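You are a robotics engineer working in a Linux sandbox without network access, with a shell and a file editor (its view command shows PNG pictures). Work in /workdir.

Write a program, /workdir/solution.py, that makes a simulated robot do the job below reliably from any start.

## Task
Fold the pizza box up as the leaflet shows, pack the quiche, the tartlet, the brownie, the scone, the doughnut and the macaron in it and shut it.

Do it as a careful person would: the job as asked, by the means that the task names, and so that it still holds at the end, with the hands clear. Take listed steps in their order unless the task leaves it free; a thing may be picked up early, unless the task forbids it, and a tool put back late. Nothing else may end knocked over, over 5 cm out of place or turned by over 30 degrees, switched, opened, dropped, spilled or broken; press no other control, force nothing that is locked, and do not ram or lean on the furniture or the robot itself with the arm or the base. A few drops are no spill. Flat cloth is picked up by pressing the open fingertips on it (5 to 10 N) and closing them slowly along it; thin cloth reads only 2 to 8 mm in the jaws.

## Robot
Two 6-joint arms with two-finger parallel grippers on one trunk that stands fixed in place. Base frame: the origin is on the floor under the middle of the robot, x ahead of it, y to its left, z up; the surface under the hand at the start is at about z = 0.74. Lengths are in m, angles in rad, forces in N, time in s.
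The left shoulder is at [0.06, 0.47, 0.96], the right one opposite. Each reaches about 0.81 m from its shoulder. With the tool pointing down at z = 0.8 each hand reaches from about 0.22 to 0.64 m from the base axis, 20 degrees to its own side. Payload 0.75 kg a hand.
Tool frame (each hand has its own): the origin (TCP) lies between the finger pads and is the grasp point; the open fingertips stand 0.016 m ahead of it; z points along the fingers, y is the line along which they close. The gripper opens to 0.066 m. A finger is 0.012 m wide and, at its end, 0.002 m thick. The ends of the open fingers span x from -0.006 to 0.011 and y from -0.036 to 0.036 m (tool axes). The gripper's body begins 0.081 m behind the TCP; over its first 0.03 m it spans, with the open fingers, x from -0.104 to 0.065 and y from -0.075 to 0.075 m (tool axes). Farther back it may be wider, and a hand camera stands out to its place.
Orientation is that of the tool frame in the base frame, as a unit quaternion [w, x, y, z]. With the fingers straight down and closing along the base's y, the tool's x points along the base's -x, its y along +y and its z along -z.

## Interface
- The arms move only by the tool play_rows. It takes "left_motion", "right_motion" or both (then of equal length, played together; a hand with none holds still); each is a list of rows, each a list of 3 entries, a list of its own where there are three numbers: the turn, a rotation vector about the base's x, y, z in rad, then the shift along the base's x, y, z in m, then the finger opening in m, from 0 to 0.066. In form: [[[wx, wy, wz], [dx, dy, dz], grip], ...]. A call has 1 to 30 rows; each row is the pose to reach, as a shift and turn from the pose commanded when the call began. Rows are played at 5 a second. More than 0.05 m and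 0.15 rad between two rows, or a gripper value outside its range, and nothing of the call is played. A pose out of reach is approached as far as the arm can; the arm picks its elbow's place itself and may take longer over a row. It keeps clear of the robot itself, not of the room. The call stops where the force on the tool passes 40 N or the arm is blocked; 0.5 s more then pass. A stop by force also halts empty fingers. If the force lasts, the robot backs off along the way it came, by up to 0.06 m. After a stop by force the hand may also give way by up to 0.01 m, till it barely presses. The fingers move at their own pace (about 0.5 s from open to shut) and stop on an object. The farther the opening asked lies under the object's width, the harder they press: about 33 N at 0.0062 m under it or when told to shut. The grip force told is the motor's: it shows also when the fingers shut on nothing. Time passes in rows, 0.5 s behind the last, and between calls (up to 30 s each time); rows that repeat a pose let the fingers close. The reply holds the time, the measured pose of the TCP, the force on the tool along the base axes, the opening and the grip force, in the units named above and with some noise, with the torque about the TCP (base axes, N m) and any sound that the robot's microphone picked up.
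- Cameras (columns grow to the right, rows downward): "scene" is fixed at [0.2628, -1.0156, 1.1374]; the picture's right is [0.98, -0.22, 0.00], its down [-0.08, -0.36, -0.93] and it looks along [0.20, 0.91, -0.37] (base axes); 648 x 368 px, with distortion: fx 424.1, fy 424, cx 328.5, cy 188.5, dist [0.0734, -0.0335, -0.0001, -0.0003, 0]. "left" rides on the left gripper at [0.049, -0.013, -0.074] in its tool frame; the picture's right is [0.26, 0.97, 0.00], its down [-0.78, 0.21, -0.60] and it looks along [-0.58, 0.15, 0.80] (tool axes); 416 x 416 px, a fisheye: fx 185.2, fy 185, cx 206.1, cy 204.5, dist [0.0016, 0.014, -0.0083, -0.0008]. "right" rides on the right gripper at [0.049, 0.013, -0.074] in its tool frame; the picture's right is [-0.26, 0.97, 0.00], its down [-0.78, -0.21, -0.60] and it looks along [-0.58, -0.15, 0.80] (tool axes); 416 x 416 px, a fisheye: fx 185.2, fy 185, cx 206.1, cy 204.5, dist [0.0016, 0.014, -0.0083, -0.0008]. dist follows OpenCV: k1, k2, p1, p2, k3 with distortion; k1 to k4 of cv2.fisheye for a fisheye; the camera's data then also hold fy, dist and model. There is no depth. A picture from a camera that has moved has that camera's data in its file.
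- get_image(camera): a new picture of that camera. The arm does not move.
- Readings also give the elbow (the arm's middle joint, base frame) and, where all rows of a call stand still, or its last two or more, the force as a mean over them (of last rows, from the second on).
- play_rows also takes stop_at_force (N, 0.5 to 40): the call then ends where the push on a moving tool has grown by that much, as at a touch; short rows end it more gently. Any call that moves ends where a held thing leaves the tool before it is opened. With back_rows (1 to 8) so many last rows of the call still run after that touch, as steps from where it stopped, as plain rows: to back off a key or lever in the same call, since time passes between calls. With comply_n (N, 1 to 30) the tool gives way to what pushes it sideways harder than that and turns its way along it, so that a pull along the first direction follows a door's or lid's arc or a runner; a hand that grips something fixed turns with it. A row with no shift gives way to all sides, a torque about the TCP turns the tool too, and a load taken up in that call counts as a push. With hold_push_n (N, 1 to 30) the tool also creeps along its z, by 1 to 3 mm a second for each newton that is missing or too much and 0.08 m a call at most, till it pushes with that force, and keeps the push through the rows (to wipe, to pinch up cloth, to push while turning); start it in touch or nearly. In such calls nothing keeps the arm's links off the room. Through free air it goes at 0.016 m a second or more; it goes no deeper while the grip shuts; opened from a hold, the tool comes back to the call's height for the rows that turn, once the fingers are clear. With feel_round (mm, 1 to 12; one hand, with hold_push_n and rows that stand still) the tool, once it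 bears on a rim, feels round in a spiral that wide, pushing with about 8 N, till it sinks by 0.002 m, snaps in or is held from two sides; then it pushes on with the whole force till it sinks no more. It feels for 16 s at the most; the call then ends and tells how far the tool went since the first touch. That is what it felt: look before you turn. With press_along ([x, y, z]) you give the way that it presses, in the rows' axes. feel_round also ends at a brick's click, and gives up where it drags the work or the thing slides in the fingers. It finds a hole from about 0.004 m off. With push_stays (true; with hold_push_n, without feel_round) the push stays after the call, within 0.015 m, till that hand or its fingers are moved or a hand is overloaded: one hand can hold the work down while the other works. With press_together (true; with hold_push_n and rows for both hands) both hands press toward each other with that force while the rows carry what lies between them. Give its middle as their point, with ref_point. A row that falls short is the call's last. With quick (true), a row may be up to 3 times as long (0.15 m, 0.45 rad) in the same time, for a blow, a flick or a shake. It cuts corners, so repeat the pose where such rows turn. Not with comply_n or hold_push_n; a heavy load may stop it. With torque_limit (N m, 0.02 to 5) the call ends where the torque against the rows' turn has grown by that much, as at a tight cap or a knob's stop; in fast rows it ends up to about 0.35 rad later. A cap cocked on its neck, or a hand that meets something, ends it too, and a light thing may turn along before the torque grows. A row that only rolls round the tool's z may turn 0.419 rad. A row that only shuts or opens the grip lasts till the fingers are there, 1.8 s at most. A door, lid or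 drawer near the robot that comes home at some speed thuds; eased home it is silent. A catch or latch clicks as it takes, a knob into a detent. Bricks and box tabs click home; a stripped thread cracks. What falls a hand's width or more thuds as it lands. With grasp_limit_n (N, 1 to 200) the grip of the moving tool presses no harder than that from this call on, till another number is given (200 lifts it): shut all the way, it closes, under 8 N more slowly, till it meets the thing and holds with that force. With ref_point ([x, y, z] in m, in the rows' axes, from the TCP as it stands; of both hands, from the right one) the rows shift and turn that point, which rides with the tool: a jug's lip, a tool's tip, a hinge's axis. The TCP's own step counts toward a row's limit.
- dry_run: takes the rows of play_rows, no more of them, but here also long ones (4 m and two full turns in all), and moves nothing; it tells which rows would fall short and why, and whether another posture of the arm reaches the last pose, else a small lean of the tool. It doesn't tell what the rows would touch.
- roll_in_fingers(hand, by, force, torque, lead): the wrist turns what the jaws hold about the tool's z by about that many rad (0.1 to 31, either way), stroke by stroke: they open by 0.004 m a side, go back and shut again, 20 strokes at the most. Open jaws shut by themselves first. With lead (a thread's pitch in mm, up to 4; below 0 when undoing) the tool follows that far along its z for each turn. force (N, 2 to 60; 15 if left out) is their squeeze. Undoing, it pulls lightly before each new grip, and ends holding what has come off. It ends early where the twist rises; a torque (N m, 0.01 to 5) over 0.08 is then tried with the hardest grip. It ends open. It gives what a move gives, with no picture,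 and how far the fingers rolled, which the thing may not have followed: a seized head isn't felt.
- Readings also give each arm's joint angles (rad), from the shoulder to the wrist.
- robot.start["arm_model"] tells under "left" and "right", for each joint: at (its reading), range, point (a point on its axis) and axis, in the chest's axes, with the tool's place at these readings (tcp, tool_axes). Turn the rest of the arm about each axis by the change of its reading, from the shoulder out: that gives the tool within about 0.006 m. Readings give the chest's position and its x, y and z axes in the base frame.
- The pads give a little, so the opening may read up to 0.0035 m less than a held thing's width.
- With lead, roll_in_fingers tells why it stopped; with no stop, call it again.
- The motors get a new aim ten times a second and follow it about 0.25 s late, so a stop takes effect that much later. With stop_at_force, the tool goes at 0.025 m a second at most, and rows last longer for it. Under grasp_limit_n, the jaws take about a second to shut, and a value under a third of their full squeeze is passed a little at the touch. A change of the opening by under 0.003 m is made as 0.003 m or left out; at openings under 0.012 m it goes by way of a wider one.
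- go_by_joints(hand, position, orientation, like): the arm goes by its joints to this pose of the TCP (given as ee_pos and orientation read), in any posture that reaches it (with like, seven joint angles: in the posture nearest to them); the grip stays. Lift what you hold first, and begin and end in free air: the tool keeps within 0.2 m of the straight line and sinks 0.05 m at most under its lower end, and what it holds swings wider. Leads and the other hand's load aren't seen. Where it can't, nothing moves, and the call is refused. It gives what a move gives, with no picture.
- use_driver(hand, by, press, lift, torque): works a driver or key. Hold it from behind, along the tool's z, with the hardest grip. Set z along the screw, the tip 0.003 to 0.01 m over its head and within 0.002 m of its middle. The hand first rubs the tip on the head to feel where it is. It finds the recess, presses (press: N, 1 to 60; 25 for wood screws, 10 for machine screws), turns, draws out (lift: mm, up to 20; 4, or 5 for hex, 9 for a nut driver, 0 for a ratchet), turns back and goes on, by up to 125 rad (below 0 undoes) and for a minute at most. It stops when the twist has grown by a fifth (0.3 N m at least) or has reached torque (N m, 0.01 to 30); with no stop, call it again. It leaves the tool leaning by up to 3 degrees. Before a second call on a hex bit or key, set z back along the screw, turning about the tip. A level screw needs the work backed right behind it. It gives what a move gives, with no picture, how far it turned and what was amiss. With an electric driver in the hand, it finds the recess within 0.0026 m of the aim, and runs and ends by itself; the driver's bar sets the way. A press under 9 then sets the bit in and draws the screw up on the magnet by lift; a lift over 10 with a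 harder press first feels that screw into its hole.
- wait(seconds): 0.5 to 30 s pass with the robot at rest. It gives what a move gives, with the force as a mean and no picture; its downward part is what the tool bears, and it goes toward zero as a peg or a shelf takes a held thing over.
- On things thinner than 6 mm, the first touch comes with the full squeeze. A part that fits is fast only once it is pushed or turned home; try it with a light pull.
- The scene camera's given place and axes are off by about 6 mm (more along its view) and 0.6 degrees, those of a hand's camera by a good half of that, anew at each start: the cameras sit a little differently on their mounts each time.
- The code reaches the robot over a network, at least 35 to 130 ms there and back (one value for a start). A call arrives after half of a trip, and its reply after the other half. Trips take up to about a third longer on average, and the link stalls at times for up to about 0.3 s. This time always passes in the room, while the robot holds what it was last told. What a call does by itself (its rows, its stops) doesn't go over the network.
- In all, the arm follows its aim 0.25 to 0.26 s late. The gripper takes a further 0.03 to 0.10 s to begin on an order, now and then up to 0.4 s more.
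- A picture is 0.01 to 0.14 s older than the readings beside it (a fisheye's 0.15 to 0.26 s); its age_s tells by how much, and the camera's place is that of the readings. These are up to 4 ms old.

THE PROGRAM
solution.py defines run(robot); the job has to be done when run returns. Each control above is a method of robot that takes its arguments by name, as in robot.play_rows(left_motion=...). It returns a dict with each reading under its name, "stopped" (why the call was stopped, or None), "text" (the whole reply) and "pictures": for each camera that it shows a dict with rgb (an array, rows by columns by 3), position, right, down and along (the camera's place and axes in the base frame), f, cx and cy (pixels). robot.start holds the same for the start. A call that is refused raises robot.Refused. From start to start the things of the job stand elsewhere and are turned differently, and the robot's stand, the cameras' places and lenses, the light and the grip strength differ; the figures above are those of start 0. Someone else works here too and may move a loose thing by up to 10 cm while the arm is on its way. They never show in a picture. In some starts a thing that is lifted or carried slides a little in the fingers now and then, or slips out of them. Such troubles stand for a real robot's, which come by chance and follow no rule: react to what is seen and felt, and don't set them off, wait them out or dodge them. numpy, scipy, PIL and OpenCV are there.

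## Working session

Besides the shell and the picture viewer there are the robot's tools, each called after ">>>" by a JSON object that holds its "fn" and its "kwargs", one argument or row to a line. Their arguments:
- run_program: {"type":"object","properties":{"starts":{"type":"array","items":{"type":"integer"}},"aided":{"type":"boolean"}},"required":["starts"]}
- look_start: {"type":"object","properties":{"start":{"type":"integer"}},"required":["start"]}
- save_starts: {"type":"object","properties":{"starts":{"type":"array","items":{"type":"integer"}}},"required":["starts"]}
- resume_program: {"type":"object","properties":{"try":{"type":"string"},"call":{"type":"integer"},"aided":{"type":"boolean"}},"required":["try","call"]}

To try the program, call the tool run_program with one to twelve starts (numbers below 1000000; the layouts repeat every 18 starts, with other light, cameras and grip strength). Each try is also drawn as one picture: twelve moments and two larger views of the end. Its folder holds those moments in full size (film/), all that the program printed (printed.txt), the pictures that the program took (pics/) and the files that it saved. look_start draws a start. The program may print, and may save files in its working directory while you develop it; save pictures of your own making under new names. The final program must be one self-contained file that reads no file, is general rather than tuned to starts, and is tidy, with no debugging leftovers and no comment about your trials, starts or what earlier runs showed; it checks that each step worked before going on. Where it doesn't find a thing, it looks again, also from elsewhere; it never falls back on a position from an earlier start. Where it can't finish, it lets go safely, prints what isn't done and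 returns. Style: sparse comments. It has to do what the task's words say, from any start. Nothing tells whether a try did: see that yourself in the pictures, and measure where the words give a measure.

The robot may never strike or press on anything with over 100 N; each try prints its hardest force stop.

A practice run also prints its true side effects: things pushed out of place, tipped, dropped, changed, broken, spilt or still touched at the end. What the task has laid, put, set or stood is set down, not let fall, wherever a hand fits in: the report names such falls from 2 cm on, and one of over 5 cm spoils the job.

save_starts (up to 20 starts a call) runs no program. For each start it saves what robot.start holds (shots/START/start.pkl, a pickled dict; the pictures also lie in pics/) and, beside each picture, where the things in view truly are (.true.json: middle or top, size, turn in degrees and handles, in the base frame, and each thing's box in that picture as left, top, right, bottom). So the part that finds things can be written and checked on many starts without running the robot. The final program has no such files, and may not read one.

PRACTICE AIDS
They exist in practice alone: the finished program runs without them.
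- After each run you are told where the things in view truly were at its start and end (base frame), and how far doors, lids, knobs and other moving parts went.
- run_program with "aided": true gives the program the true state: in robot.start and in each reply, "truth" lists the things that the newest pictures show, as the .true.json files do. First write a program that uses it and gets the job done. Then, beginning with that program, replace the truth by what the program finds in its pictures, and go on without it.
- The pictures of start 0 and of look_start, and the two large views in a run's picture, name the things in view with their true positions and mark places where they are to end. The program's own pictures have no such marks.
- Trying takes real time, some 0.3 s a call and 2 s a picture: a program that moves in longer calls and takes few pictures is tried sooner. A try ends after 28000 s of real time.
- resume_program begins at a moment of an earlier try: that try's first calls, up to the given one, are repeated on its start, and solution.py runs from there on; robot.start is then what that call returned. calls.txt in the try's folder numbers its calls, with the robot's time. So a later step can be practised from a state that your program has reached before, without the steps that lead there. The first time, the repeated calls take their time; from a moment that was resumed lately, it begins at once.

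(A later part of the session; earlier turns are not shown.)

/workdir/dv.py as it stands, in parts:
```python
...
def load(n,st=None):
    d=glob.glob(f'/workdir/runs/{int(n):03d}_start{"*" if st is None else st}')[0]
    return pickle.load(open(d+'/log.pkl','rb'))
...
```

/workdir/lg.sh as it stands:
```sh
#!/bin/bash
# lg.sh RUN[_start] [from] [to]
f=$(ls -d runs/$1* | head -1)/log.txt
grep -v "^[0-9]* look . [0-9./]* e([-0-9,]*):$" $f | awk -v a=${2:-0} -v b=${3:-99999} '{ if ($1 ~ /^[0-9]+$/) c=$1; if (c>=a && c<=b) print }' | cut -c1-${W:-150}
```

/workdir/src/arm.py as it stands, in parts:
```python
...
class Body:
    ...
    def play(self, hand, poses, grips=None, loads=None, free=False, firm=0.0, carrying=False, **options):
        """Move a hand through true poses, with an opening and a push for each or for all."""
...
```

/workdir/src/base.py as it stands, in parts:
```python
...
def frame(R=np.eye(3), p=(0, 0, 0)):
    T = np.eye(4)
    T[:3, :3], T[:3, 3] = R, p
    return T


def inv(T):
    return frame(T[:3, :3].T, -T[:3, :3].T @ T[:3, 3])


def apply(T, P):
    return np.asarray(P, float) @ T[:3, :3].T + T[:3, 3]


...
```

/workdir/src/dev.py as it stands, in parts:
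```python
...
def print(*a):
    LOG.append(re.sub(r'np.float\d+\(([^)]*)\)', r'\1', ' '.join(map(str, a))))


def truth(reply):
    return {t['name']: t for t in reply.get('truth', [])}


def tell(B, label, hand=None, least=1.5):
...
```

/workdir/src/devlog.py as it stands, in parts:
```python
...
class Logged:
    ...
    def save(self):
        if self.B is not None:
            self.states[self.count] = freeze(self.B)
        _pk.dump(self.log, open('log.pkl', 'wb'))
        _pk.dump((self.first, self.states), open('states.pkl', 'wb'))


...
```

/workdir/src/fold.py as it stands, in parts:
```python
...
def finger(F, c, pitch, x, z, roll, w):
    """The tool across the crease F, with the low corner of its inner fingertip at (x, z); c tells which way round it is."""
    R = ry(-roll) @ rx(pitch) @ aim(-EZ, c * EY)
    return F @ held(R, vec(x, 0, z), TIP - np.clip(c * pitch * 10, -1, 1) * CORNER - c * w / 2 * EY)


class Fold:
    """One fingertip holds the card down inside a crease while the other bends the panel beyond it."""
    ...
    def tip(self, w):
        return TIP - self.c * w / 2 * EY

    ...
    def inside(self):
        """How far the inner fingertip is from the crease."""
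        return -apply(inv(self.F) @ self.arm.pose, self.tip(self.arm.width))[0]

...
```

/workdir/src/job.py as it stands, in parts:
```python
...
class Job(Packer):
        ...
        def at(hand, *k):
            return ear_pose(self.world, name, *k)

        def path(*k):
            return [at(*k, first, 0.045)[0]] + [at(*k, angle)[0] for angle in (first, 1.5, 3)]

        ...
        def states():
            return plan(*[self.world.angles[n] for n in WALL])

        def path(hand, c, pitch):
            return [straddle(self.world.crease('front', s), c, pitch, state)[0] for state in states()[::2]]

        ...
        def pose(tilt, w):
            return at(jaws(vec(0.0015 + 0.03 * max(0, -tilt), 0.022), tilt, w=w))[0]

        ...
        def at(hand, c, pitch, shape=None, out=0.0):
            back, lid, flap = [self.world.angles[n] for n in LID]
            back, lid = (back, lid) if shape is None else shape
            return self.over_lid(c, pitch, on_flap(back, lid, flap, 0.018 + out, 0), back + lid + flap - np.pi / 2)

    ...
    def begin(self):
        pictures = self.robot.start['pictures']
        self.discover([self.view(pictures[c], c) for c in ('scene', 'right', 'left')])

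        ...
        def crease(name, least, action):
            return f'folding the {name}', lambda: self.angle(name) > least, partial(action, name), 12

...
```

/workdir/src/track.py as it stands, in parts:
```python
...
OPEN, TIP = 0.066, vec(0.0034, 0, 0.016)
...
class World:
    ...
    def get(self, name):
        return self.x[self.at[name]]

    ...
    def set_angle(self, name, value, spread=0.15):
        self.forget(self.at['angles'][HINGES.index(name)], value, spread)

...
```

View /workdir/v/a.png

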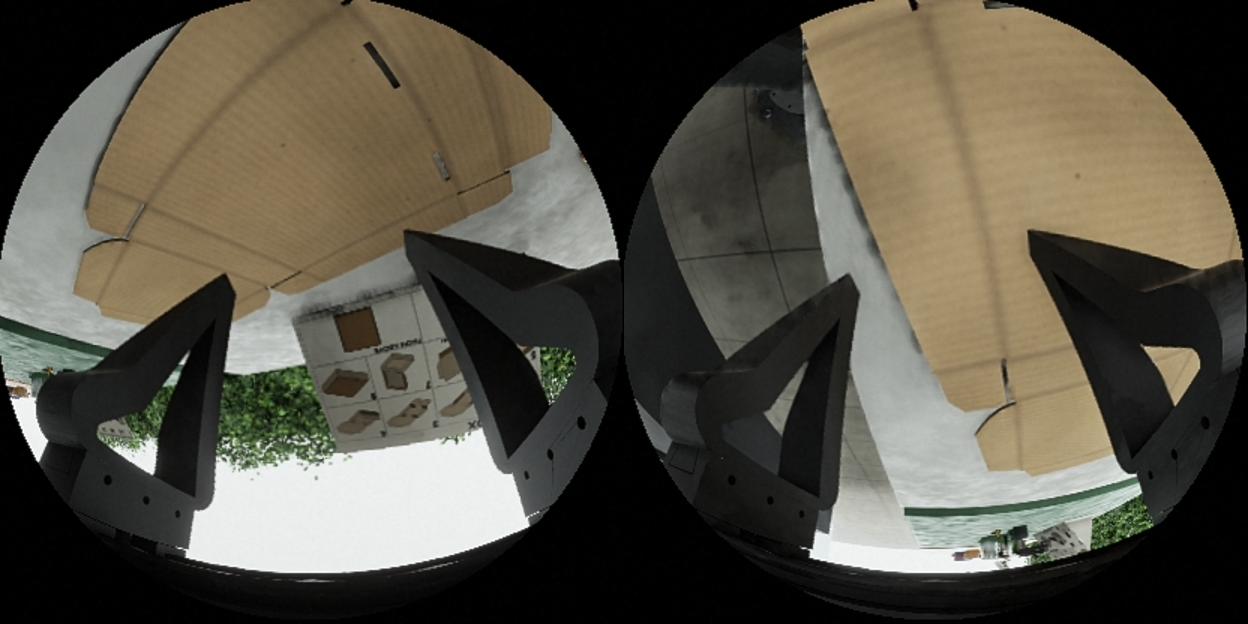

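```bash
cd /workdir && cat > t44.py <<'E'
import sys,glob,pickle,numpy as np
from PIL import Image
d=glob.glob(f'/workdir/runs/{sys.argv[1]}*')[0]
log=pickle.load(open(d+'/log.pkl','rb')); first=pickle.load(open(d+'/states.pkl','rb'))[0]
ims=[]
for k in map(int,sys.argv[2:]):
    n,kw,r,_=log[k-first]
    for c,p in r.get('pictures',{}).items():
        ims.append(Image.fromarray(np.array(p['rgb'],np.uint8)))
W=Image.new('RGB',(sum(m.width for m in ims),max(m.height for m in ims)))
x=0
for m in ims: W.paste(m,(x,0)); x+=m.width
W.save('v/a.png'); print(len(ims))
E
python3 t44.py 101_start12 47; python3 - <<'E'
import pickle,numpy as np
log=pickle.load(open('/workdir/runs/101_start12/log.pkl','rb'))
for k in range(42,48):
    n,kw,r,_=log[k]
    print(k,n,r.get('right_ee_pos'),r.get('right_orientation'),r.get('right_grip_width'),r.get('right_wrist_force'))
    for t in r.get('truth',[])[:40]:
        if 'box' in t['name'] and ('side' in t['name'] or t['name']=='pizza box'): print('   ',{a:b for a,b in t.items() if a not in('box',)})
    if 'sound' in r['text']: print(r['text'][-300:])
E
```

```text
1
42 play_rows [0.3255, -0.2434, 0.7734] [-0.197, 0.563, 0.772, -0.22] 0.0549 [-7.7, -2.7, 23.8]
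    {'name': 'pizza box', 'centre': [0.422, -0.213, 0.741], 'size': [0.193, 0.203, 0.003], 'yaw': -163.0, 'tilt': 0, 'foot_top_z': [0.74, 0.743]}
    {'name': 'pizza box inside', 'top': [0.422, -0.215, 0.743], 'size': [0.166, 0.166], 'yaw': -163.0}
    {'name': 'pizza box right side', 'centre': [0.312, -0.246, 0.759], 'moves': 'turns', 'axis': [-0.29, 0.96, 0.0], 'pivot': [0.329, -0.241, 0.741], 'now': 43.9, 'shut_open': [90.0, 0.0]}
    {'name': 'pizza box left side', 'centre': [0.538, -0.179, 0.742], 'moves': 'turns', 'axis': [0.29, -0.96, 0.0], 'pivot': [0.514, -0.186, 0.742], 'now': 0.1, 'shut_open': [90.0, 0.0]}
43 play_rows [0.3339, -0.2411, 0.7751] [-0.275, 0.532, 0.736, -0.316] 0.0528 [-5.1, -2.0, 24.5]
    {'name': 'pizza box', 'centre': [0.422, -0.213, 0.741], 'size': [0.193, 0.203, 0.003], 'yaw': -163.0, 'tilt': 0, 'foot_top_z': [0.74, 0.743]}
    {'name': 'pizza box inside', 'top': [0.422, -0.215, 0.743], 'size': [0.166, 0.166], 'yaw': -163.0}
    {'name': 'pizza box right side', 'centre': [0.317, -0.244, 0.763], 'moves': 'turns', 'axis': [-0.29, 0.96, 0.0], 'pivot': [0.329, -0.241, 0.741], 'now': 60.5, 'shut_open': [90.0, 0.0]}
    {'name': 'pizza box left side', 'centre': [0.538, -0.178, 0.742], 'moves': 'turns', 'axis': [0.29, -0.96, 0.0], 'pivot': [0.514, -0.185, 0.742], 'now': 0.1, 'shut_open': [90.0, 0.0]}
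44 play_rows [0.329, -0.2377, 0.7816] [-0.282, 0.523, 0.736, -0.325] 0.0374 [0.3, 0.4, -1.1]
    {'name': 'pizza box', 'centre': [0.411, -0.21, 0.753], 'size': [0.193, 0.203, 0.003], 'yaw': -163.0, 'tilt': 0, 'foot_top_z': [0.751, 0.755]}
    {'name': 'pizza box inside', 'top': [0.412, -0.212, 0.755], 'size': [0.166, 0.166], 'yaw': -163.0}
    {'name': 'pizza box right side', 'centre': [0.298, -0.246, 0.765], 'moves': 'turns', 'axis': [-0.3, 0.95, 0.01], 'pivot': [0.319, -0.239, 0.753], 'now': 27.5, 'shut_open': [90.0, 0.0]}
    {'name': 'pizza box left side', 'centre': [0.527, -0.174, 0.753], 'moves': 'turns', 'axis': [0.3, -0.95, -0.01], 'pivot': [0.503, -0.182, 0.753], 'now': 0.1, 'shut_open': [90.0, 0.0]}
45 play_rows [0.3286, -0.2382, 0.7823] [-0.282, 0.523, 0.735, -0.326] 0.0354 [1.2, 0.4, -2.4]
    {'name': 'pizza box', 'centre': [0.41, -0.211, 0.755], 'size': [0.193, 0.203, 0.003], 'yaw': -163.0, 'tilt': 0, 'foot_top_z': [0.753, 0.757]}
    {'name': 'pizza box inside', 'top': [0.411, -0.212, 0.756], 'size': [0.166, 0.166], 'yaw': -163.0}
    {'name': 'pizza box right side', 'centre': [0.297, -0.246, 0.766], 'moves': 'turns', 'axis': [-0.3, 0.95, 0.01], 'pivot': [0.318, -0.24, 0.755], 'now': 27.5, 'shut_open': [90.0, 0.0]}
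    {'name': 'pizza box left side', 'centre': [0.526, -0.174, 0.755], 'moves': 'turns', 'axis': [0.3, -0.95, -0.01], 'pivot': [0.502, -0.182, 0.755], 'now': 0.1, 'shut_open': [90.0, 0.0]}
46 play_rows [0.3533, -0.2347, 0.8468] [-0.017, 0.589, 0.808, 0.006] 0.0658 [-1.5, -1.2, -1.3]
    {'name': 'pizza box', 'centre': [0.432, -0.208, 0.901], 'size': [0.193, 0.203, 0.003], 'yaw': -163.0, 'tilt': 57, 'foot_top_z': [0.82, 0.983]}
    {'name': 'pizza box inside', 'top': [0.431, -0.21, 0.902], 'size': [0.166, 0.166], 'yaw': -163.0}
    {'name': 'pizza box right side', 'centre': [0.36, -0.229, 0.808], 'moves': 'turns', 'axis': [-0.28, 0.96, 0.0], 'pivot': [0.381, -0.223, 0.821], 'now': 27.5, 'shut_open': [90.0, 0.0]}
    {'name': 'pizza box left side', 'centre': [0.496, -0.189, 1.003], 'moves': 'turns', 'axis': [0.28, -0.96, 0.0], 'pivot': [0.483, -0.193, 0.982], 'now': 0.1, 'shut_open': [90.0, 0.0]}
47 get_image None None None None
    {'name': 'pizza box', 'centre': [0.432, -0.208, 0.902], 'size': [0.193, 0.203, 0.003], 'yaw': -163.0, 'tilt': 57, 'foot_top_z': [0.82, 0.983]}
    {'name': 'pizza box inside', 'top': [0.431, -0.21, 0.902], 'size': [0.166, 0.166], 'yaw': -163.0}
    {'name': 'pizza box right side', 'centre': [0.36, -0.229, 0.808], 'moves': 'turns', 'axis': [-0.28, 0.96, 0.0], 'pivot': [0.381, -0.223, 0.821], 'now': 27.5, 'shut_open': [90.0, 0.0]}
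    {'name': 'pizza box left side', 'centre': [0.496, -0.189, 1.003], 'moves': 'turns', 'axis': [0.28, -0.96, 0.0], 'pivot': [0.483, -0.193, 0.982], 'now': 0.1, 'shut_open': [90.0, 0.0]}
```

View /workdir/v/a.png

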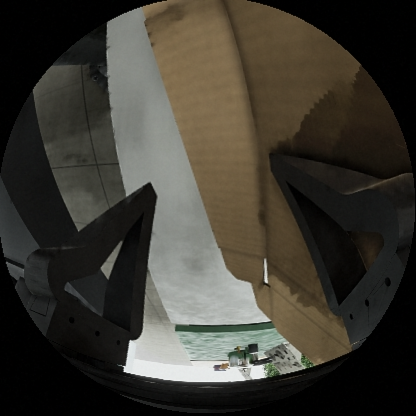

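```bash
cd /workdir && cat src/dev.py src/main.py mk.py && W=170 ./lg.sh 096_start1 484 560 | grep -v "chose\| step " | head -50
```

```text
TRUE = {'side+': 'left side', 'side-': 'right side', 'front ear+': 'left front ear', 'front ear-': 'right front ear',
        'back ear+': 'left back ear', 'back ear-': 'right back ear', 'wing+': 'left lid wing', 'wing-': 'right lid wing',
        'front': 'front wall', 'top': 'wall top', 'inner': 'inner wall', 'back': 'back wall', 'lid': 'lid', 'flap': 'lid flap'}
SHORT = {k: k.replace('front ear', 'fe').replace('back ear', 'be').replace('side', 's').replace('wing', 'w') for k in TRUE}
SEEN, LOG = {}, []
import builtins as _bi


def print(*a):
    LOG.append(re.sub(r'np.float\d+\(([^)]*)\)', r'\1', ' '.join(map(str, a))))


def truth(reply):
    return {t['name']: t for t in reply.get('truth', [])}


def tell(B, label, hand=None, least=1.5):
    reply = B.robot.log[-1][2]
    t = truth(reply)
    s = f'{B.robot.count} {label}:'
    for k, n in TRUE.items():
        a = t.get('pizza box ' + n)
        if a and abs(a['now'] - SEEN.get(k, 0)) > least:
            s += f" {SHORT[k]}={a['now']:.0f}"
            SEEN[k] = a['now']
    if 'pizza box' in t:
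        b = t['pizza box']
        p = vec(*np.multiply(b['centre'], 1e3), wrap(np.radians(b['yaw'] - 180)) * 57.3, b['tilt'])
        if np.abs(p - SEEN.get('box', 0)).max() > 2.5:
            s += " box(%.0f,%.0f,%.0f,%.0f,t%.0f)" % tuple(p)
            SEEN['box'] = p
    for h in ([hand] if isinstance(hand, str) else hand or []):
        a = B.arm[h]
        p = (apply(a.pose, TIP) - apply(a.goal, TIP)) @ B.world.box[:3, :3] * 1e3
        s += f" {h[0]}({p[0]:.0f},{p[1]:.0f},{p[2]:.0f}) w{a.width*1e3:.0f} g{a.squeeze:.0f} F({a.force[0]:.0f},{a.force[1]:.0f},{a.force[2]:.0f})"
    s += ''.join(f' <{k}: {v}>' for k, v in reply.items() if 'hear' in k)
    print(s)


def looked(B, view, tried, settled):
    t, W = truth(B.robot.log[-1][2]), B.world
    s = f'look {view.hand[0]} ' + ' '.join(f'{a:.2f}/{n}' for a, n in tried) + (' LOST' if settled is None else '')
    if 'pizza box' in t:
        b = t['pizza box']
        s += ' e(%.0f,%.0f,%.0f)' % tuple((W.get('box') - [*b['centre'][:2], wrap(np.radians(b['yaw'] - 180))]) * [1e3, 1e3, 57.3])
    else:
        s += ' at(%.0f,%.0f,%.0f)' % tuple(W.get('box') * [1e3, 1e3, 57.3])
    for k, n in TRUE.items():
        a, est = t.get('pizza box ' + n), np.degrees(W.angles[k])
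        if k in B.unsure or a and abs(a['now'] - est) > 5:
            s += f' [{SHORT[k]}~{est:.0f}' + (f' lead {W.leads.get(k, -1):.0f}' if k in B.unsure else '') + (' !' if a and abs(a['now'] - est) > 5 else '') + ']'
    tell(B, s)


def begin(robot, cls):
    now = vec(*robot.start['left_ee_pos'], *robot.start['right_ee_pos'])
    B = thaw(cls, robot, RESUME[min(RESUME, key=lambda k: np.abs(now - k).sum())]) if RESUME else cls(robot)
    robot.B = B
    return B


def run(robot):
    import traceback, time
    np.set_printoptions(precision=4, suppress=True, linewidth=170)
    robot = Logged(robot)
    t0 = time.process_time()
    try:
        job(robot)
    except Exception:
        print(traceback.format_exc())
    finally:
        robot.save()
        open('log.txt', 'w').write('\n'.join(LOG) + '\n')
        _bi.print(f'{robot.count} calls, cpu {time.process_time() - t0:.0f}', *[k for k in LOG if not k[0].isdigit() and not k.startswith('  chose')][-4:], sep='\n')


def spotted(B, name, found):
    t = truth(B.robot.log[-1][2]).get(name)
    s = f'{B.robot.count} see {name} {found[0]:.2f} ({found[1][0]*1e3:.0f},{found[1][1]*1e3:.0f},{found[1][2]*1e3:.0f})'
    if t:
        s += ' e(%.0f,%.0f) z%.0f tilt%.0f' % (*((found[1] - t['centre'])[:2] * 1e3), t['centre'][2] * 1e3, t['tilt'])
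        if name == 'brownie':
            s += ' turn e%.0f' % (np.degrees(wrap(4 * (found[2] - np.radians(t['yaw'])))) / 4)
    print(s)


def job(robot):
    B = begin(robot, Job)
    print('LEFT', B.work()[:1])
#!/usr/bin/env python3
import sys,glob,pickle,base64,py_compile
args=[a for a in sys.argv[1:] if '@' not in a]; res={}
for spec in [a for a in sys.argv[1:] if '@' in a]:
    run,call=spec.split('@'); call=int(call)
    d=[x for x in glob.glob(f'/workdir/runs/{run}*') if '_' not in run or x.endswith(run)][0]
    first,st=pickle.load(open(d+'/states.pkl','rb'))
    log=pickle.load(open(d+'/log.pkl','rb'))
    if log[call-first][0]=='play_rows' and call-1 in st:
        a,b=pickle.loads(st[call]),pickle.loads(st[call-1])
        for h in a['arm']:
            for k in ('way','wanted','goal','load','grip','extra'): a['arm'][h][k]=b['arm'][h][k]
        st[call]=pickle.dumps(a)
    r=[e[2] for e in log[:call-first+1] if 'left_ee_pos' in e[2]][-1]
    res[(*map(float,r['left_ee_pos']),*map(float,r['right_ee_pos']))]=base64.b64encode(pickle.dumps((call,st[call]))).decode(); print(d,call,[k for k in r if 'time' in k or 'clock' in k])
src=''.join(open(f'/workdir/src/{n}.py').read() for n in ['base','model','track','food','arm','work','fold','pack','job','devlog','dev']+args)
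open('/workdir/solution.py','w').write(src+f'\n\nRESUME = {res!r}\n')
py_compile.compile('/workdir/solution.py',doraise=True)
484 look r 0.84/77 e(1,4,-0) [flap~54 lead 16]: flap=54 box(371,-103,741,0,t0)
484 == folding the wing-:
487 look r 0.81/181 e(5,3,-1) [fe-~84 !] [be-~82 !] [top~83 !] [inner~100 !]:
491 put at [ 0.415 -0.13   0.   ]: box(413,-134,742,0,t0) r(2,-0,0) w40 g0 F(-0,-0,-1)
492 look r 0.87/198 e(2,4,-0) [fe-~84 !] [be-~83 !] [top~84 !] [inner~100 !]:
495 look r 0.61/201 e(3,3,-0) [be-~82 !]:
499 catch -0.045 floor -0.7 (w61) a17: r(-1,1,-0) w61 g8 F(-2,1,24)
500 bend 4 r0.00 (w59) a17: w-=5 r(-0,1,0) w60 g6 F(-9,0,22)
501 bend 20 r0.20 (w58) a19: w-=22 r(1,1,0) w59 g13 F(-9,-0,22)
502 bend 36 r0.40 (w56) a13: w-=35 box(416,-135,741,0,t0) r(-1,0,-0) w49 g9 F(-6,-1,18)
503 bend 68 r0.82 (w50) a14: w-=14 box(419,-134,742,0,t0) r(2,-1,-5) w34 g0 F(-7,-0,10)
506 look r 0.61/261 e(4,3,-1) [be-~80 !] [w-~12 lead 1]:
  doubts {'side-': (89, 89)}
509 look r 0.83/166 e(4,3,-0) [be-~80 !] [w-~15 lead -1]:
509 == folding the wing-:
512 look r 0.62/205 e(4,3,-0) [be-~80 !]:
515 catch -0.045 floor 0.3 (w61) a15: r(-1,0,-0) w55 g8 F(-0,0,20)
516 bend 11 r0.00 (w57) a16: w-=18 r(1,-0,-0) w55 g7 F(-9,-2,22)
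517 bend 27 r0.21 (w56) a16: w-=35 r(2,-0,-0) w53 g15 F(-10,-2,25)
518 bend 43 r0.42 (w53) a11: w-=46 box(423,-133,742,1,t0) r(1,-1,-2) w42 g9 F(-8,-2,20)
519 bend 74 r0.84 (w47) a6: w-=68 r(-5,-1,-3) w36 g11 F(-6,-1,21)
520 bend 77 r0.87 (w47) a6: w-=70 r(-5,-2,-3) w35 g12 F(-6,-1,18)
523 look r 0.05/349 0.14/372 0.19/321 LOST e(-28,4,-1) [be-~80 !] [w-~34 lead 2]: w-=37 back=-3 lid=-4 box(452,-135,891,2,t51)
526 look r 0.00/131 0.02/146 0.00/225 LOST e(-121,245,68) [be-~80 !] [w-~34 lead 7 !]: w-=29 back=2 lid=3 flap=52 box(545,-376,746,-67,t2)
529 look r 0.08/325 0.09/230 0.11/331 LOST e(-122,244,68) [be-~80 !] [w-~34 lead 1 !]: back=0 lid=-0 box(546,-375,741,-67,t0)
532 look r 0.24/217 0.20/96 0.15/191 LOST e(-122,244,68) [be-~80 !] [w-~34 lead 3 !]:
535 look r 0.15/129 0.33/131 0.09/244 LOST e(-122,244,68) [be-~80 !] [w-~34 lead 2 !]:
540 look s 0.93/434 e(4,6,1) [be-~81 !] [w-~30 lead 0]:
540 look r 0.91/362 e(3,6,1) [be-~81 !] [w-~31 lead 1]:
Traceback (most recent call last):
  File "solution.py", line 2240, in run
    job(robot)
    ~~~^^^^^^^
  File "solution.py", line 2261, in job
    print('LEFT', B.work()[:1])
                  ~~~~~~^^
  File "solution.py", line 2107, in work
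    left = list(dropwhile(lambda step: self.attempt(*step), self.steps()))
  File "solution.py", line 2107, in <lambda>
    left = list(dropwhile(lambda step: self.attempt(*step), self.steps()))
                                       ~~~~~~~~~~~~^^^^^^^
  File "solution.py", line 1229, in attempt
    action()
    ~~~~~~^^
  File "solution.py", line 1965, in wing
    self.fold(name, 3.1)
    ~~~~~~~~~^^^^^^^^^^^
  File "solution.py", line 1760, in fold
    Fold(self, name, *how).bend(want, hold)
    ~~~~~~~~~~~~~~~~~~~~~~~~~~~^^^^^^^^^^^^
```

```bash
cd /workdir && cat > src/x5.py <<'E'


def job(robot):
    B = begin(robot, Job)
    arm = B.arm['right']
    name = 'side-' if robot.count < 100 else 'wing-'
    B.world.set_angle(name, 0.0, 0.01)
    F = B.world.crease(name, 0)
    c = int(np.sign((inv(F) @ arm.pose)[0, 1]))
    for c in (-1, 1):
        f = Fold(B, name, 'right', c, 0, 0)
        if np.trace(f.at(0, 0, 0.87, 0.05)[:3, :3].T @ arm.pose[:3, :3]) > 2.5:
            break
    p = apply(inv(f.F) @ arm.pose, f.tip(arm.width))
    print('tip', p * 1e3, c)
    a, w = -p[0], arm.width
    f.F = f.F @ frame(p=(0, p[1], 0))
    z0 = p[2]

    def go(states, label, **k):
        poses = [finger(f.F, c, pitch, -a, z0 + z, roll, ww) for z, roll, pitch, ww in states]
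        B.play('right', poses, [s[3] for s in states], **k)
        q = apply(inv(f.F) @ arm.pose, f.tip(arm.width))
        t = truth(robot.log[-1][2]).get('pizza box', {})
        tell(B, f'{label} tip z {1e3 * (q[2] - z0):.1f} box {t.get("centre")} {t.get("tilt")}', 'right')

    def test(roll):
        go([(0.006, roll, 0, OPEN), (0.012, roll, 0, OPEN), (0.012, roll, 0, OPEN)], 'LIFT')
        go([(0.006, roll, 0, OPEN), (0.002, roll, 0, OPEN)], 'down')

    go([(0.002, 0.87, 0, x) for x in np.linspace(w + 0.003, OPEN, 4)], 'open')
    test(0.87)
    for r0, r1 in ((0.87, 0.45), (0.45, 0.0)):
        go([(0.002, r, 0, OPEN) for r in np.linspace(r0, r1, 5)], f'unroll {r1}')
        test(r1)
    for amp in (0.2, 0.4):
        go([(0.002, 0, k * amp, OPEN) for k in (0.5, 1, 1, 0.5, 0, -0.5, -1, -1, -0.5, 0)], f'pitch {amp}')
        test(0)
E
./mk.py x5 101_start12@43 096_start1@520
```

```text
/workdir/runs/101_start12 43 ['clock']
/workdir/runs/096_start1 520 ['clock']
```

>>> {"fn": "resume_program", "kwargs": {
  "try": "101_start12",
  "call": 43,
  "aided": true
}}

```text
start 12: the program ran to its end; ended at 85 s after 15 calls; force stops 1, the hardest at 43 N; side effects: none; picture: runs/102_start12/film.png
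truly, at the start (base frame, m): pizza box middle [0.498, -0.194, 0.741], turned -169.0 degrees; quiche middle [0.39, 0.165, 0.759], turned -34.0 degrees; pizza box inside top [0.499, -0.196, 0.743], turned -169.0 degrees; tartlet middle [0.459, 0.119, 0.759], turned -34.0 degrees; brownie middle [0.436, 0.233, 0.76], turned -34.0 degrees; scone middle [0.504, 0.188, 0.763], turned -34.0 degrees; doughnut middle [0.481, 0.301, 0.761], turned -34.0 degrees; macaron middle [0.549, 0.256, 0.761], turned -34.0 degrees; pizza box right front ear middle [0.354, -0.093, 0.741], turned to -0.0 degrees (shut 90.0, open 0.0); pizza box wall top middle [0.467, -0.042, 0.741], turned to -0.0 degrees (shut 90.0, open 0.0); pizza box inner wall middle [0.462, -0.015, 0.741], turned to 0.0 degrees (shut 90.0, open 0.0); pizza box front wall middle [0.473, -0.07, 0.741], turned to -0.0 degrees (shut 90.0, open 0.0); pastry board middle [0.47, 0.21, 0.745], turned -34.0 degrees; pizza box right side middle [0.379, -0.218, 0.741], turned to 0.0 degrees (shut 90.0, open 0.0); pizza box left front ear middle [0.592, -0.045, 0.741], turned to -0.0 degrees (shut 90.0, open 0.0); pizza box right back ear middle [0.404, -0.342, 0.741], turned to 0.0 degrees (shut 90.0, open 0.0)
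truly, at the end (base frame, m): pizza box middle [0.422, -0.215, 0.741], turned -163.0 degrees; quiche middle [0.39, 0.165, 0.759], turned -34.0 degrees; pizza box inside top [0.423, -0.216, 0.743], turned -163.0 degrees; tartlet middle [0.459, 0.119, 0.759], turned -34.0 degrees; brownie middle [0.436, 0.233, 0.76], turned -34.0 degrees; scone middle [0.504, 0.188, 0.763], turned -34.0 degrees; doughnut middle [0.481, 0.301, 0.761], turned -34.0 degrees; macaron middle [0.549, 0.256, 0.761], turned -34.0 degrees; pizza box right side middle [0.309, -0.25, 0.753], turned to 26.8 degrees (shut 90.0, open 0.0); pizza box right back ear middle [0.347, -0.371, 0.753], turned to 0.2 degrees (shut 90.0, open 0.0); pizza box right front ear middle [0.271, -0.129, 0.753], turned to 0.0 degrees (shut 90.0, open 0.0); pizza box back wall middle [0.46, -0.336, 0.741], turned to -0.0 degrees (shut 90.0, open 0.0); pizza box front wall middle [0.384, -0.094, 0.742], turned to 0.1 degrees (shut 90.0, open 0.0); pizza box wall top middle [0.376, -0.067, 0.742], turned to -0.0 degrees (shut 90.0, open 0.0); pizza box inner wall middle [0.367, -0.04, 0.742], turned to -0.0 degrees (shut 90.0, open 0.0); pizza box left side middle [0.538, -0.178, 0.742], turned to 0.1 degrees (shut 90.0, open 0.0)
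truly, parts that move: pizza box right front ear turns from 90 (shut) to 0 (open) degrees: -0 at the start, -0 to -0 on the way, 0 at the end; pizza box wall top turns from 90 (shut) to 0 (open) degrees: -0 at the start, -0 to -0 on the way, -0 at the end; pizza box inner wall turns from 90 (shut) to 0 (open) degrees: 0 at the start, 0 to 0 on the way, -0 at the end; pizza box front wall turns from 90 (shut) to 0 (open) degrees: -0 at the start, -0 to 0.1 on the way, 0.1 at the end; pizza box right side turns from 90 (shut) to 0 (open) degrees: 0 at the start, 0 to 60.5 on the way, 26.8 at the end; pizza box left front ear turns from 90 (shut) to 0 (open) degrees: -0 at the start, -0 to -0 on the way, -0 at the end; pizza box right back ear turns from 90 (shut) to 0 (open) degrees: 0 at the start, 0 to 0.2 on the way, 0.2 at the end; pizza box back wall turns from 90 (shut) to 0 (open) degrees: -0 at the start, -1.3 to 0.2 on the way, -0 at the end
58 calls, cpu 0
tip [-8.2348  2.6451 -1.0555] -1
```

>>> {"fn": "resume_program", "kwargs": {
  "try": "096_start1",
  "call": 520,
  "aided": true
}}

```text
start 1: the program ran to its end; ended at 849 s after 15 calls; force stops 0; side effects: none; picture: runs/103_start1/film.png
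truly, at the start (base frame, m): pizza box middle [0.509, -0.207, 0.741], turned -167.0 degrees; quiche middle [0.398, 0.144, 0.759], turned -12.0 degrees; pizza box inside top [0.51, -0.208, 0.743], turned -167.0 degrees; tartlet middle [0.478, 0.127, 0.759], turned -12.0 degrees; brownie middle [0.415, 0.224, 0.76], turned -12.0 degrees; scone middle [0.495, 0.207, 0.763], turned -12.0 degrees; doughnut middle [0.433, 0.304, 0.761], turned -12.0 degrees; macaron middle [0.513, 0.287, 0.761], turned -12.0 degrees; pastry board middle [0.455, 0.216, 0.745], turned -12.0 degrees; pizza box right front ear middle [0.362, -0.11, 0.741], turned to -0.0 degrees (shut 90.0, open 0.0); pizza box right side middle [0.391, -0.234, 0.741], turned to 0.0 degrees (shut 90.0, open 0.0); pizza box inner wall middle [0.468, -0.028, 0.741], turned to 0.0 degrees (shut 90.0, open 0.0); pizza box wall top middle [0.474, -0.055, 0.741], turned to -0.0 degrees (shut 90.0, open 0.0); pizza box front wall middle [0.48, -0.083, 0.741], turned to -0.0 degrees (shut 90.0, open 0.0); pizza box right back ear middle [0.42, -0.357, 0.741], turned to 0.0 degrees (shut 90.0, open 0.0)
truly, at the end (base frame, m): pizza box middle [0.421, -0.135, 0.741], turned -178.0 degrees; quiche middle [0.398, 0.144, 0.759], turned -12.0 degrees; pizza box inside top [0.421, -0.137, 0.743], turned -178.0 degrees; tartlet middle [0.478, 0.127, 0.759], turned -12.0 degrees; brownie middle [0.415, 0.224, 0.76], turned -12.0 degrees; scone middle [0.495, 0.207, 0.763], turned -12.0 degrees; doughnut middle [0.433, 0.304, 0.761], turned -12.0 degrees; macaron middle [0.513, 0.287, 0.761], turned -12.0 degrees; pizza box right lid wing middle [0.319, -0.39, 0.751], turned to 28.3 degrees (shut 90.0, open 0.0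); pizza box lid middle [0.428, -0.383, 0.741], turned to -0.0 degrees (shut 90.0, open 0.0); pizza box right back ear middle [0.355, -0.236, 0.767], turned to 87.7 degrees (shut 90.0, open 0.0); pizza box back wall middle [0.425, -0.262, 0.741], turned to 0.0 degrees (shut 90.0, open 0.0); pizza box lid flap middle [0.431, -0.492, 0.758], turned to 53.8 degrees (shut 90.0, open 0.0); pizza box right side middle [0.325, -0.138, 0.767], turned to 89.2 degrees (shut 90.0, open 0.0); pizza box left back ear middle [0.493, -0.233, 0.767], turned to 87.4 degrees (shut 90.0, open 0.0); pizza box left lid wing middle [0.54, -0.384, 0.742], turned to 0.6 degrees (shut 90.0, open 0.0)
truly, parts that move: pizza box right front ear turns from 90 (shut) to 0 (open) degrees: -0 at the start, -9.4 to 172 on the way, 89.6 at the end; pizza box right side turns from 90 (shut) to 0 (open) degrees: 0 at the start, 0 to 139.1 on the way, 89.2 at the end; pizza box inner wall turns from 90 (shut) to 0 (open) degrees: 0 at the start, 0 to 109.4 on the way, 89.8 at the end; pizza box wall top turns from 90 (shut) to 0 (open) degrees: -0 at the start, -0.3 to 96.7 on the way, 89.3 at the end; pizza box front wall turns from 90 (shut) to 0 (open) degrees: -0 at the start, -0 to 91.1 on the way, 89.4 at the end; pizza box right back ear turns from 90 (shut) to 0 (open) degrees: 0 at the start, -9.4 to 172 on the way, 87.7 at the end; pizza box back wall turns from 90 (shut) to 0 (open) degrees: -0 at the start, -1.7 to 0.5 on the way, 0 at the end; pizza box left side turns from 90 (shut) to 0 (open) degrees: 0 at the start, 0 to 136.6 on the way, 89.2 at the end
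535 calls, cpu 0
tip [ -6.1073 -18.546    4.0609] 1
```

```bash
cd /workdir && cat runs/102*/log.txt runs/103*/log.txt | cut -c1-170
```

```text
tip [-8.2348  2.6451 -1.0555] -1
44 open tip z 0.6 box [0.419, -0.211, 0.742] 0: s-=27 box(419,-211,742,17,t0) r(-1,0,-1) w66 g0 F(2,2,-2)
45 LIFT tip z 10.5 box [0.417, -0.211, 0.754] 1: box(417,-211,754,18,t1) r(-1,0,-1) w66 g0 F(3,2,-3)
46 down tip z 1.9 box [0.421, -0.209, 0.742] 0: box(421,-209,742,17,t0) r(-1,0,-0) w66 g0 F(-2,-3,2)
47 unroll 0.45 tip z 2.1 box [0.421, -0.213, 0.742] 0: box(421,-213,742,17,t0) r(0,-2,0) w66 g0 F(2,1,-1)
48 LIFT tip z 12.1 box [0.421, -0.213, 0.742] 0: r(-1,-1,0) w66 g0 F(2,1,-2)
49 down tip z 1.9 box [0.421, -0.213, 0.741] 0: r(-1,-1,-0) w66 g0 F(-2,-3,2)
50 unroll 0.0 tip z 2.5 box [0.421, -0.213, 0.741] 0: r(0,0,1) w66 g0 F(2,0,-2)
51 LIFT tip z 12.7 box [0.421, -0.213, 0.741] 0: r(-0,-1,1) w66 g0 F(2,0,-1)
52 down tip z 2.3 box [0.421, -0.213, 0.741] 0: r(0,-1,0) w66 g0 F(0,-1,5)
53 pitch 0.2 tip z 1.1 box [0.422, -0.214, 0.741] 0: r(-1,-0,-1) w66 g0 F(-1,-1,1)
54 LIFT tip z 13.6 box [0.422, -0.214, 0.741] 0: r(0,-0,2) w66 g0 F(-1,1,-1)
55 down tip z 2.8 box [0.422, -0.214, 0.741] 0: r(1,0,1) w66 g0 F(-0,-0,1)
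56 pitch 0.4 tip z 2.3 box [0.422, -0.215, 0.741] 0: r(0,1,0) w66 g0 F(-2,-1,1)
57 LIFT tip z 13.5 box [0.422, -0.215, 0.741] 0: r(0,-0,1) w66 g0 F(1,1,-1)
58 down tip z 2.4 box [0.422, -0.215, 0.741] 0: r(-1,0,1) w66 g0 F(-2,-2,0)
tip [ -6.1073 -18.546    4.0609] 1
521 open tip z 0.3 box [0.422, -0.134, 0.742] 1: s-=89 be+=87 be-=88 w-=36 flap=54 box(422,-134,742,1,t1) r(-1,-1,-2) w66 g0 F(3,1,-2)
522 LIFT tip z 11.0 box [0.42, -0.134, 0.747] 3: lid=-2 box(420,-134,747,1,t3) r(-1,-1,-1) w66 g0 F(0,0,-3)
523 down tip z 1.4 box [0.422, -0.133, 0.743] 1: lid=-0 box(422,-133,743,1,t1) r(-1,-1,-1) w66 g0 F(-2,-1,1)
524 unroll 0.45 tip z 2.5 box [0.417, -0.134, 0.775] 20: box(417,-134,775,1,t20) r(0,-0,0) w66 g0 F(2,1,-2)
525 LIFT tip z 11.8 box [0.417, -0.134, 0.779] 20: lid=-2 box(417,-134,779,1,t20) r(-1,-1,-0) w66 g0 F(2,1,-2)
526 down tip z 1.6 box [0.418, -0.134, 0.774] 19: lid=0 box(418,-134,774,1,t19) r(0,-1,-1) w66 g0 F(-2,-2,-0)
527 unroll 0.0 tip z 3.0 box [0.422, -0.133, 0.741] 0: box(422,-133,741,2,t0) r(1,0,1) w66 g0 F(1,1,-1)
528 LIFT tip z 11.6 box [0.422, -0.133, 0.741] 0: r(-2,-1,-0) w66 g0 F(1,-1,-1)
529 down tip z 1.6 box [0.422, -0.133, 0.742] 0: w-=32 r(-1,-0,-0) w66 g0 F(0,-1,3)
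530 pitch 0.2 tip z 1.1 box [0.422, -0.134, 0.742] 0: r(-1,0,-1) w66 g0 F(-1,-2,1)
531 LIFT tip z 13.0 box [0.422, -0.134, 0.742] 0: r(2,0,1) w66 g0 F(-1,-1,-1)
532 down tip z 3.9 box [0.422, -0.134, 0.742] 0: r(3,1,1) w66 g0 F(0,1,2)
533 pitch 0.4 tip z 1.0 box [0.421, -0.135, 0.741] 0: w-=28 r(-0,-0,-1) w66 g0 F(-2,-1,1)
534 LIFT tip z 13.0 box [0.421, -0.135, 0.741] 0: r(1,0,1) w66 g0 F(1,0,-2)
535 down tip z 2.7 box [0.421, -0.135, 0.741] 0: r(2,0,0) w66 g0 F(-0,-1,2)
```

```bash
cd /workdir && python3 - <<'E'
import sys; sys.path.insert(0,'/workdir'); from ed import sub
sub('fold', '''        """Lift the fingertips before the jaws open, so that the inner one doesn't dig into the card."""
        a, w, end = self.inside(), self.arm.width, 0 if unroll else roll
        self.floor = max(self.floor, -0.002)
        self.job.play(self.hand, [self.at(a, z, roll, w) for z in (0.001, 0.003, 0.006)])
        states = np.linspace((0.006, roll, min(OPEN, self.arm.width + 0.003)), (0.006, end, OPEN), 8)
''', '''        """Ease off before the jaws open, so that the inner fingertip doesn't dig into the card."""
        a, w, end = self.inside(), self.arm.width, 0 if unroll else roll
        self.floor = max(self.floor, -0.002)
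        self.job.play(self.hand, [self.at(a, z, roll, w) for z in (0.001, 0.003, 0.006)])
        states = np.linspace((0.006, roll, min(OPEN, self.arm.width + 0.003)), (0.006, end, OPEN), 8)
        if self.flat:
            # So near the crease a fingertip can stick; standing it up while low levers it out.
            states, end = [*states[1::2], *[(0.003, r, OPEN) for r in np.linspace(roll, -0.07, 9).clip(0)]], 0
''')
E
W=200 ./lg.sh 101_start2 270 551 | grep -v "chose\| step " | head -120
```

```text
270 look r 0.85/143 e(4,0,0) [fe+~91 lead 5] [be-~96 !]:
270 == folding the front ear-:
275 look l 0.79/121 e(5,-1,0) [be-~95 !]:
277 pinned: l(0,0,1) w0 g18 F(-3,5,19)
282 ear 44: s-=88 fe-=39 r(-1,4,2) w44 g0 F(2,5,-0)
283 ear 108: fe-=108 r(-1,1,-0) w49 g0 F(2,3,-2)
284 ear 172: s-=86 fe-=172 box(388,-216,742,0,t0) r(2,1,1) w8 g11 F(5,4,-2)
287 look r 0.91/106 e(6,0,0) [fe-~90 lead 6]: s-=82 fe-=90
  shapes (216, 0.0, -1.0, 0.0) (213, -3.0, 8.0, -1.0)
294 == locking the front wall:
303 put at [ 0.38  -0.184 -0.15 ]: box(375,-180,741,-8,t0) r(-2,1,-2) w40 g0 F(-0,0,-1)
315 look l 0.91/197 e(6,-2,0): s-=89 box(375,-177,744,-9,t1)
318 tipped: s-=84 box(375,-176,755,-9,t6) l(1,-0,-1) w66 g0 F(-2,1,-1) r(-0,0,-1) w2 g23 F(-0,-1,-2)
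320 down: s-=89 front=6 top=3 inner=2 box(374,-178,742,-9,t0) l(1,2,-1) w66 g0 F(-1,3,1) r(-0,1,-0) w2 g23 F(-1,-0,1)
  shapes (150, 49.0, 51.0, 4.0) (150, 49.0, 43.0, 13.0)
343 look l 0.81/242 e(6,-4,-1) [front~49 lead -1] [top~51 lead -1] [inner~4 lead -1]: s-=82 fe+=89 front=51 top=51 inner=2
343 == locking the front wall:
352 put at [ 0.38 -0.14 -0.15]: box(374,-137,742,-9,t0) r(0,0,-1) w40 g0 F(1,1,-2)
353 look r 0.80/180 e(-1,-4,-0) [s-~89 !]:
364 look l 0.88/237 e(6,-6,-1): s-=88 box(372,-129,746,-8,t1)
  stop left in row 4 (left hand): the held thing left the tool; 
382 closed: fe+=90 fe-=90 top=96 inner=63 box(372,-129,747,-8,t2) l(-2,-6,3) w21 g21 F(2,-7,1)
383 rock -0.06: front=89 top=94 inner=67 box(373,-133,746,-9,t2) l(2,-0,3) w19 g22 F(2,-4,1)
384 rock 0: l(2,0,2) w18 g20 F(2,-3,1)
385 rock 0.06: l(2,-1,2) w17 g18 F(2,-3,1)
386 rock 0.12: l(2,-1,1) w17 g17 F(2,-4,-0)
388 closed: top=86 inner=76 l(-1,-6,5) w18 g19 F(2,-6,2)
389 rock -0.06: top=85 inner=80 l(3,-0,5) w17 g15 F(1,-3,3)
390 rock 0: top=81 inner=86 l(3,0,4) w15 g23 F(1,-2,2)
391 rock 0.06: top=73 inner=99 l(3,0,4) w12 g22 F(1,-2,3)
392 rock 0.12: top=70 inner=107 l(2,-1,4) w10 g18 F(2,-4,2)
393 light: l(2,0,5) w10 g12 F(-2,4,3)
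399 look r 0.91/119 e(6,-2,-0) [s+~80 !]: s+=88 s-=88 box(373,-131,742,-9,t0)
401 on wall: r(1,-0,-1) w0 g18 F(0,1,15)
403 drag 18: l(-0,2,-1) w10 g11 F(-2,3,14) r(1,-0,-1) w0 g18 F(3,2,17)
405 drag 26: l(-0,1,-3) w10 g11 F(0,-1,8) r(1,-0,-1) w0 g18 F(2,0,25)
407 drag 26: l(-3,3,-9) w11 g4 F(-0,1,6) r(0,-0,-1) w0 g18 F(2,1,24)
409 home: l(-1,2,-4) w30 g0 F(1,-2,0) r(0,-0,-1) w0 g18 F(1,2,25)
  shapes (147, 87.0, 85.0, 103.0) (83, -2.0, 22.0, 1.0)
421 look l 0.89/292 e(5,-1,-0) [s+~82 !] [top~85 !]: box(370,-132,741,-10,t0)
421 == locking the front wall:
426 look l 0.87/246 e(7,-2,-1) [s+~82 !] [top~86 !]:
430 on wall: l(-1,1,2) w66 g0 F(0,0,28)
  shapes (139, 95.0, 81.0, 100.0) (98, 72.0, 39.0, 16.0)
437 look l 0.70/305 e(7,-1,-1) [front~95 !] [top~81 !] [inner~100 !]: back=-0
437 == locking the front wall:
442 look l 0.75/255 e(6,-1,-1) [fe+~84 !] [top~82 !] [inner~100 !]:
447 on wall: l(1,1,2) w66 g0 F(1,-1,27)
  shapes (139, 95.0, 81.0, 100.0) (103, 72.0, 45.0, 4.0)
454 look l 0.70/314 e(7,-1,-1) [front~95 !] [top~81 !] [inner~100 !]:
454 == locking the front wall:
459 look l 0.77/257 e(7,-1,-1) [fe+~84 !] [top~81 !] [inner~100 !]:
462 on wall: l(2,3,1) w66 g0 F(2,-2,28)
  shapes (130, 91.0, 81.0, 100.0) (91, 68.0, 43.0, 3.0)
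469 look l 0.69/307 e(7,-4,-1) [top~81 !] [inner~100 !]:
469 == locking the front wall:
474 look l 0.76/254 e(6,-2,-1) [fe+~84 !] [top~80 !] [inner~100 !]:
477 on wall: l(0,1,1) w66 g0 F(0,1,29)
  shapes (135, 94.0, 81.0, 100.0) (97, 72.0, 43.0, 3.0)
484 look l 0.74/312 e(8,-1,-1) [top~81 !] [inner~100 !]:
484 == locking the front wall:
489 look l 0.75/256 e(8,-1,-1) [fe+~84 !] [top~81 !] [inner~100 !]:
494 on wall: l(0,1,1) w66 g0 F(2,-2,28)
  shapes (134, 91.0, 81.0, 100.0) (95, 71.0, 42.0, 3.0)
501 look l 0.72/270 e(8,-2,-1) [top~81 !] [inner~100 !]:
501 == locking the front wall:
506 look l 0.79/251 e(7,-1,-1) [fe+~84 !] [top~80 !] [inner~100 !]:
510 on wall: l(1,2,1) w66 g0 F(-0,0,30)
  shapes (129, 91.0, 81.0, 100.0) (85, 6.0, 2.0, 0.0)
517 look l 0.71/270 e(7,-2,-1) [top~81 !] [inner~100 !]:
517 == locking the front wall:
522 look l 0.79/253 e(8,-1,-1) [fe+~84 !] [top~80 !] [inner~100 !]:
525 on wall: box(371,-135,742,-10,t0) l(0,0,3) w66 g0 F(-1,2,28)
  shapes (130, 91.0, 81.0, 100.0) (91, 71.0, 44.0, 4.0)
532 look l 0.71/268 e(8,-2,-1) [fe-~84 !] [top~81 !] [inner~100 !]:
532 == locking the front wall:
537 look l 0.81/249 e(8,-1,-1) [fe+~84 !] [fe-~84 !] [top~80 !] [inner~100 !]:
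  touch 3
540 on wall: l(1,0,3) w66 g0 F(3,-2,30)
  shapes (131, 91.0, 81.0, 100.0) (91, 71.0, 44.0, 4.0)
547 look l 0.71/279 e(7,-2,-1) [fe-~85 !] [top~81 !] [inner~100 !]:
LEFT ['locking the front wall']
```

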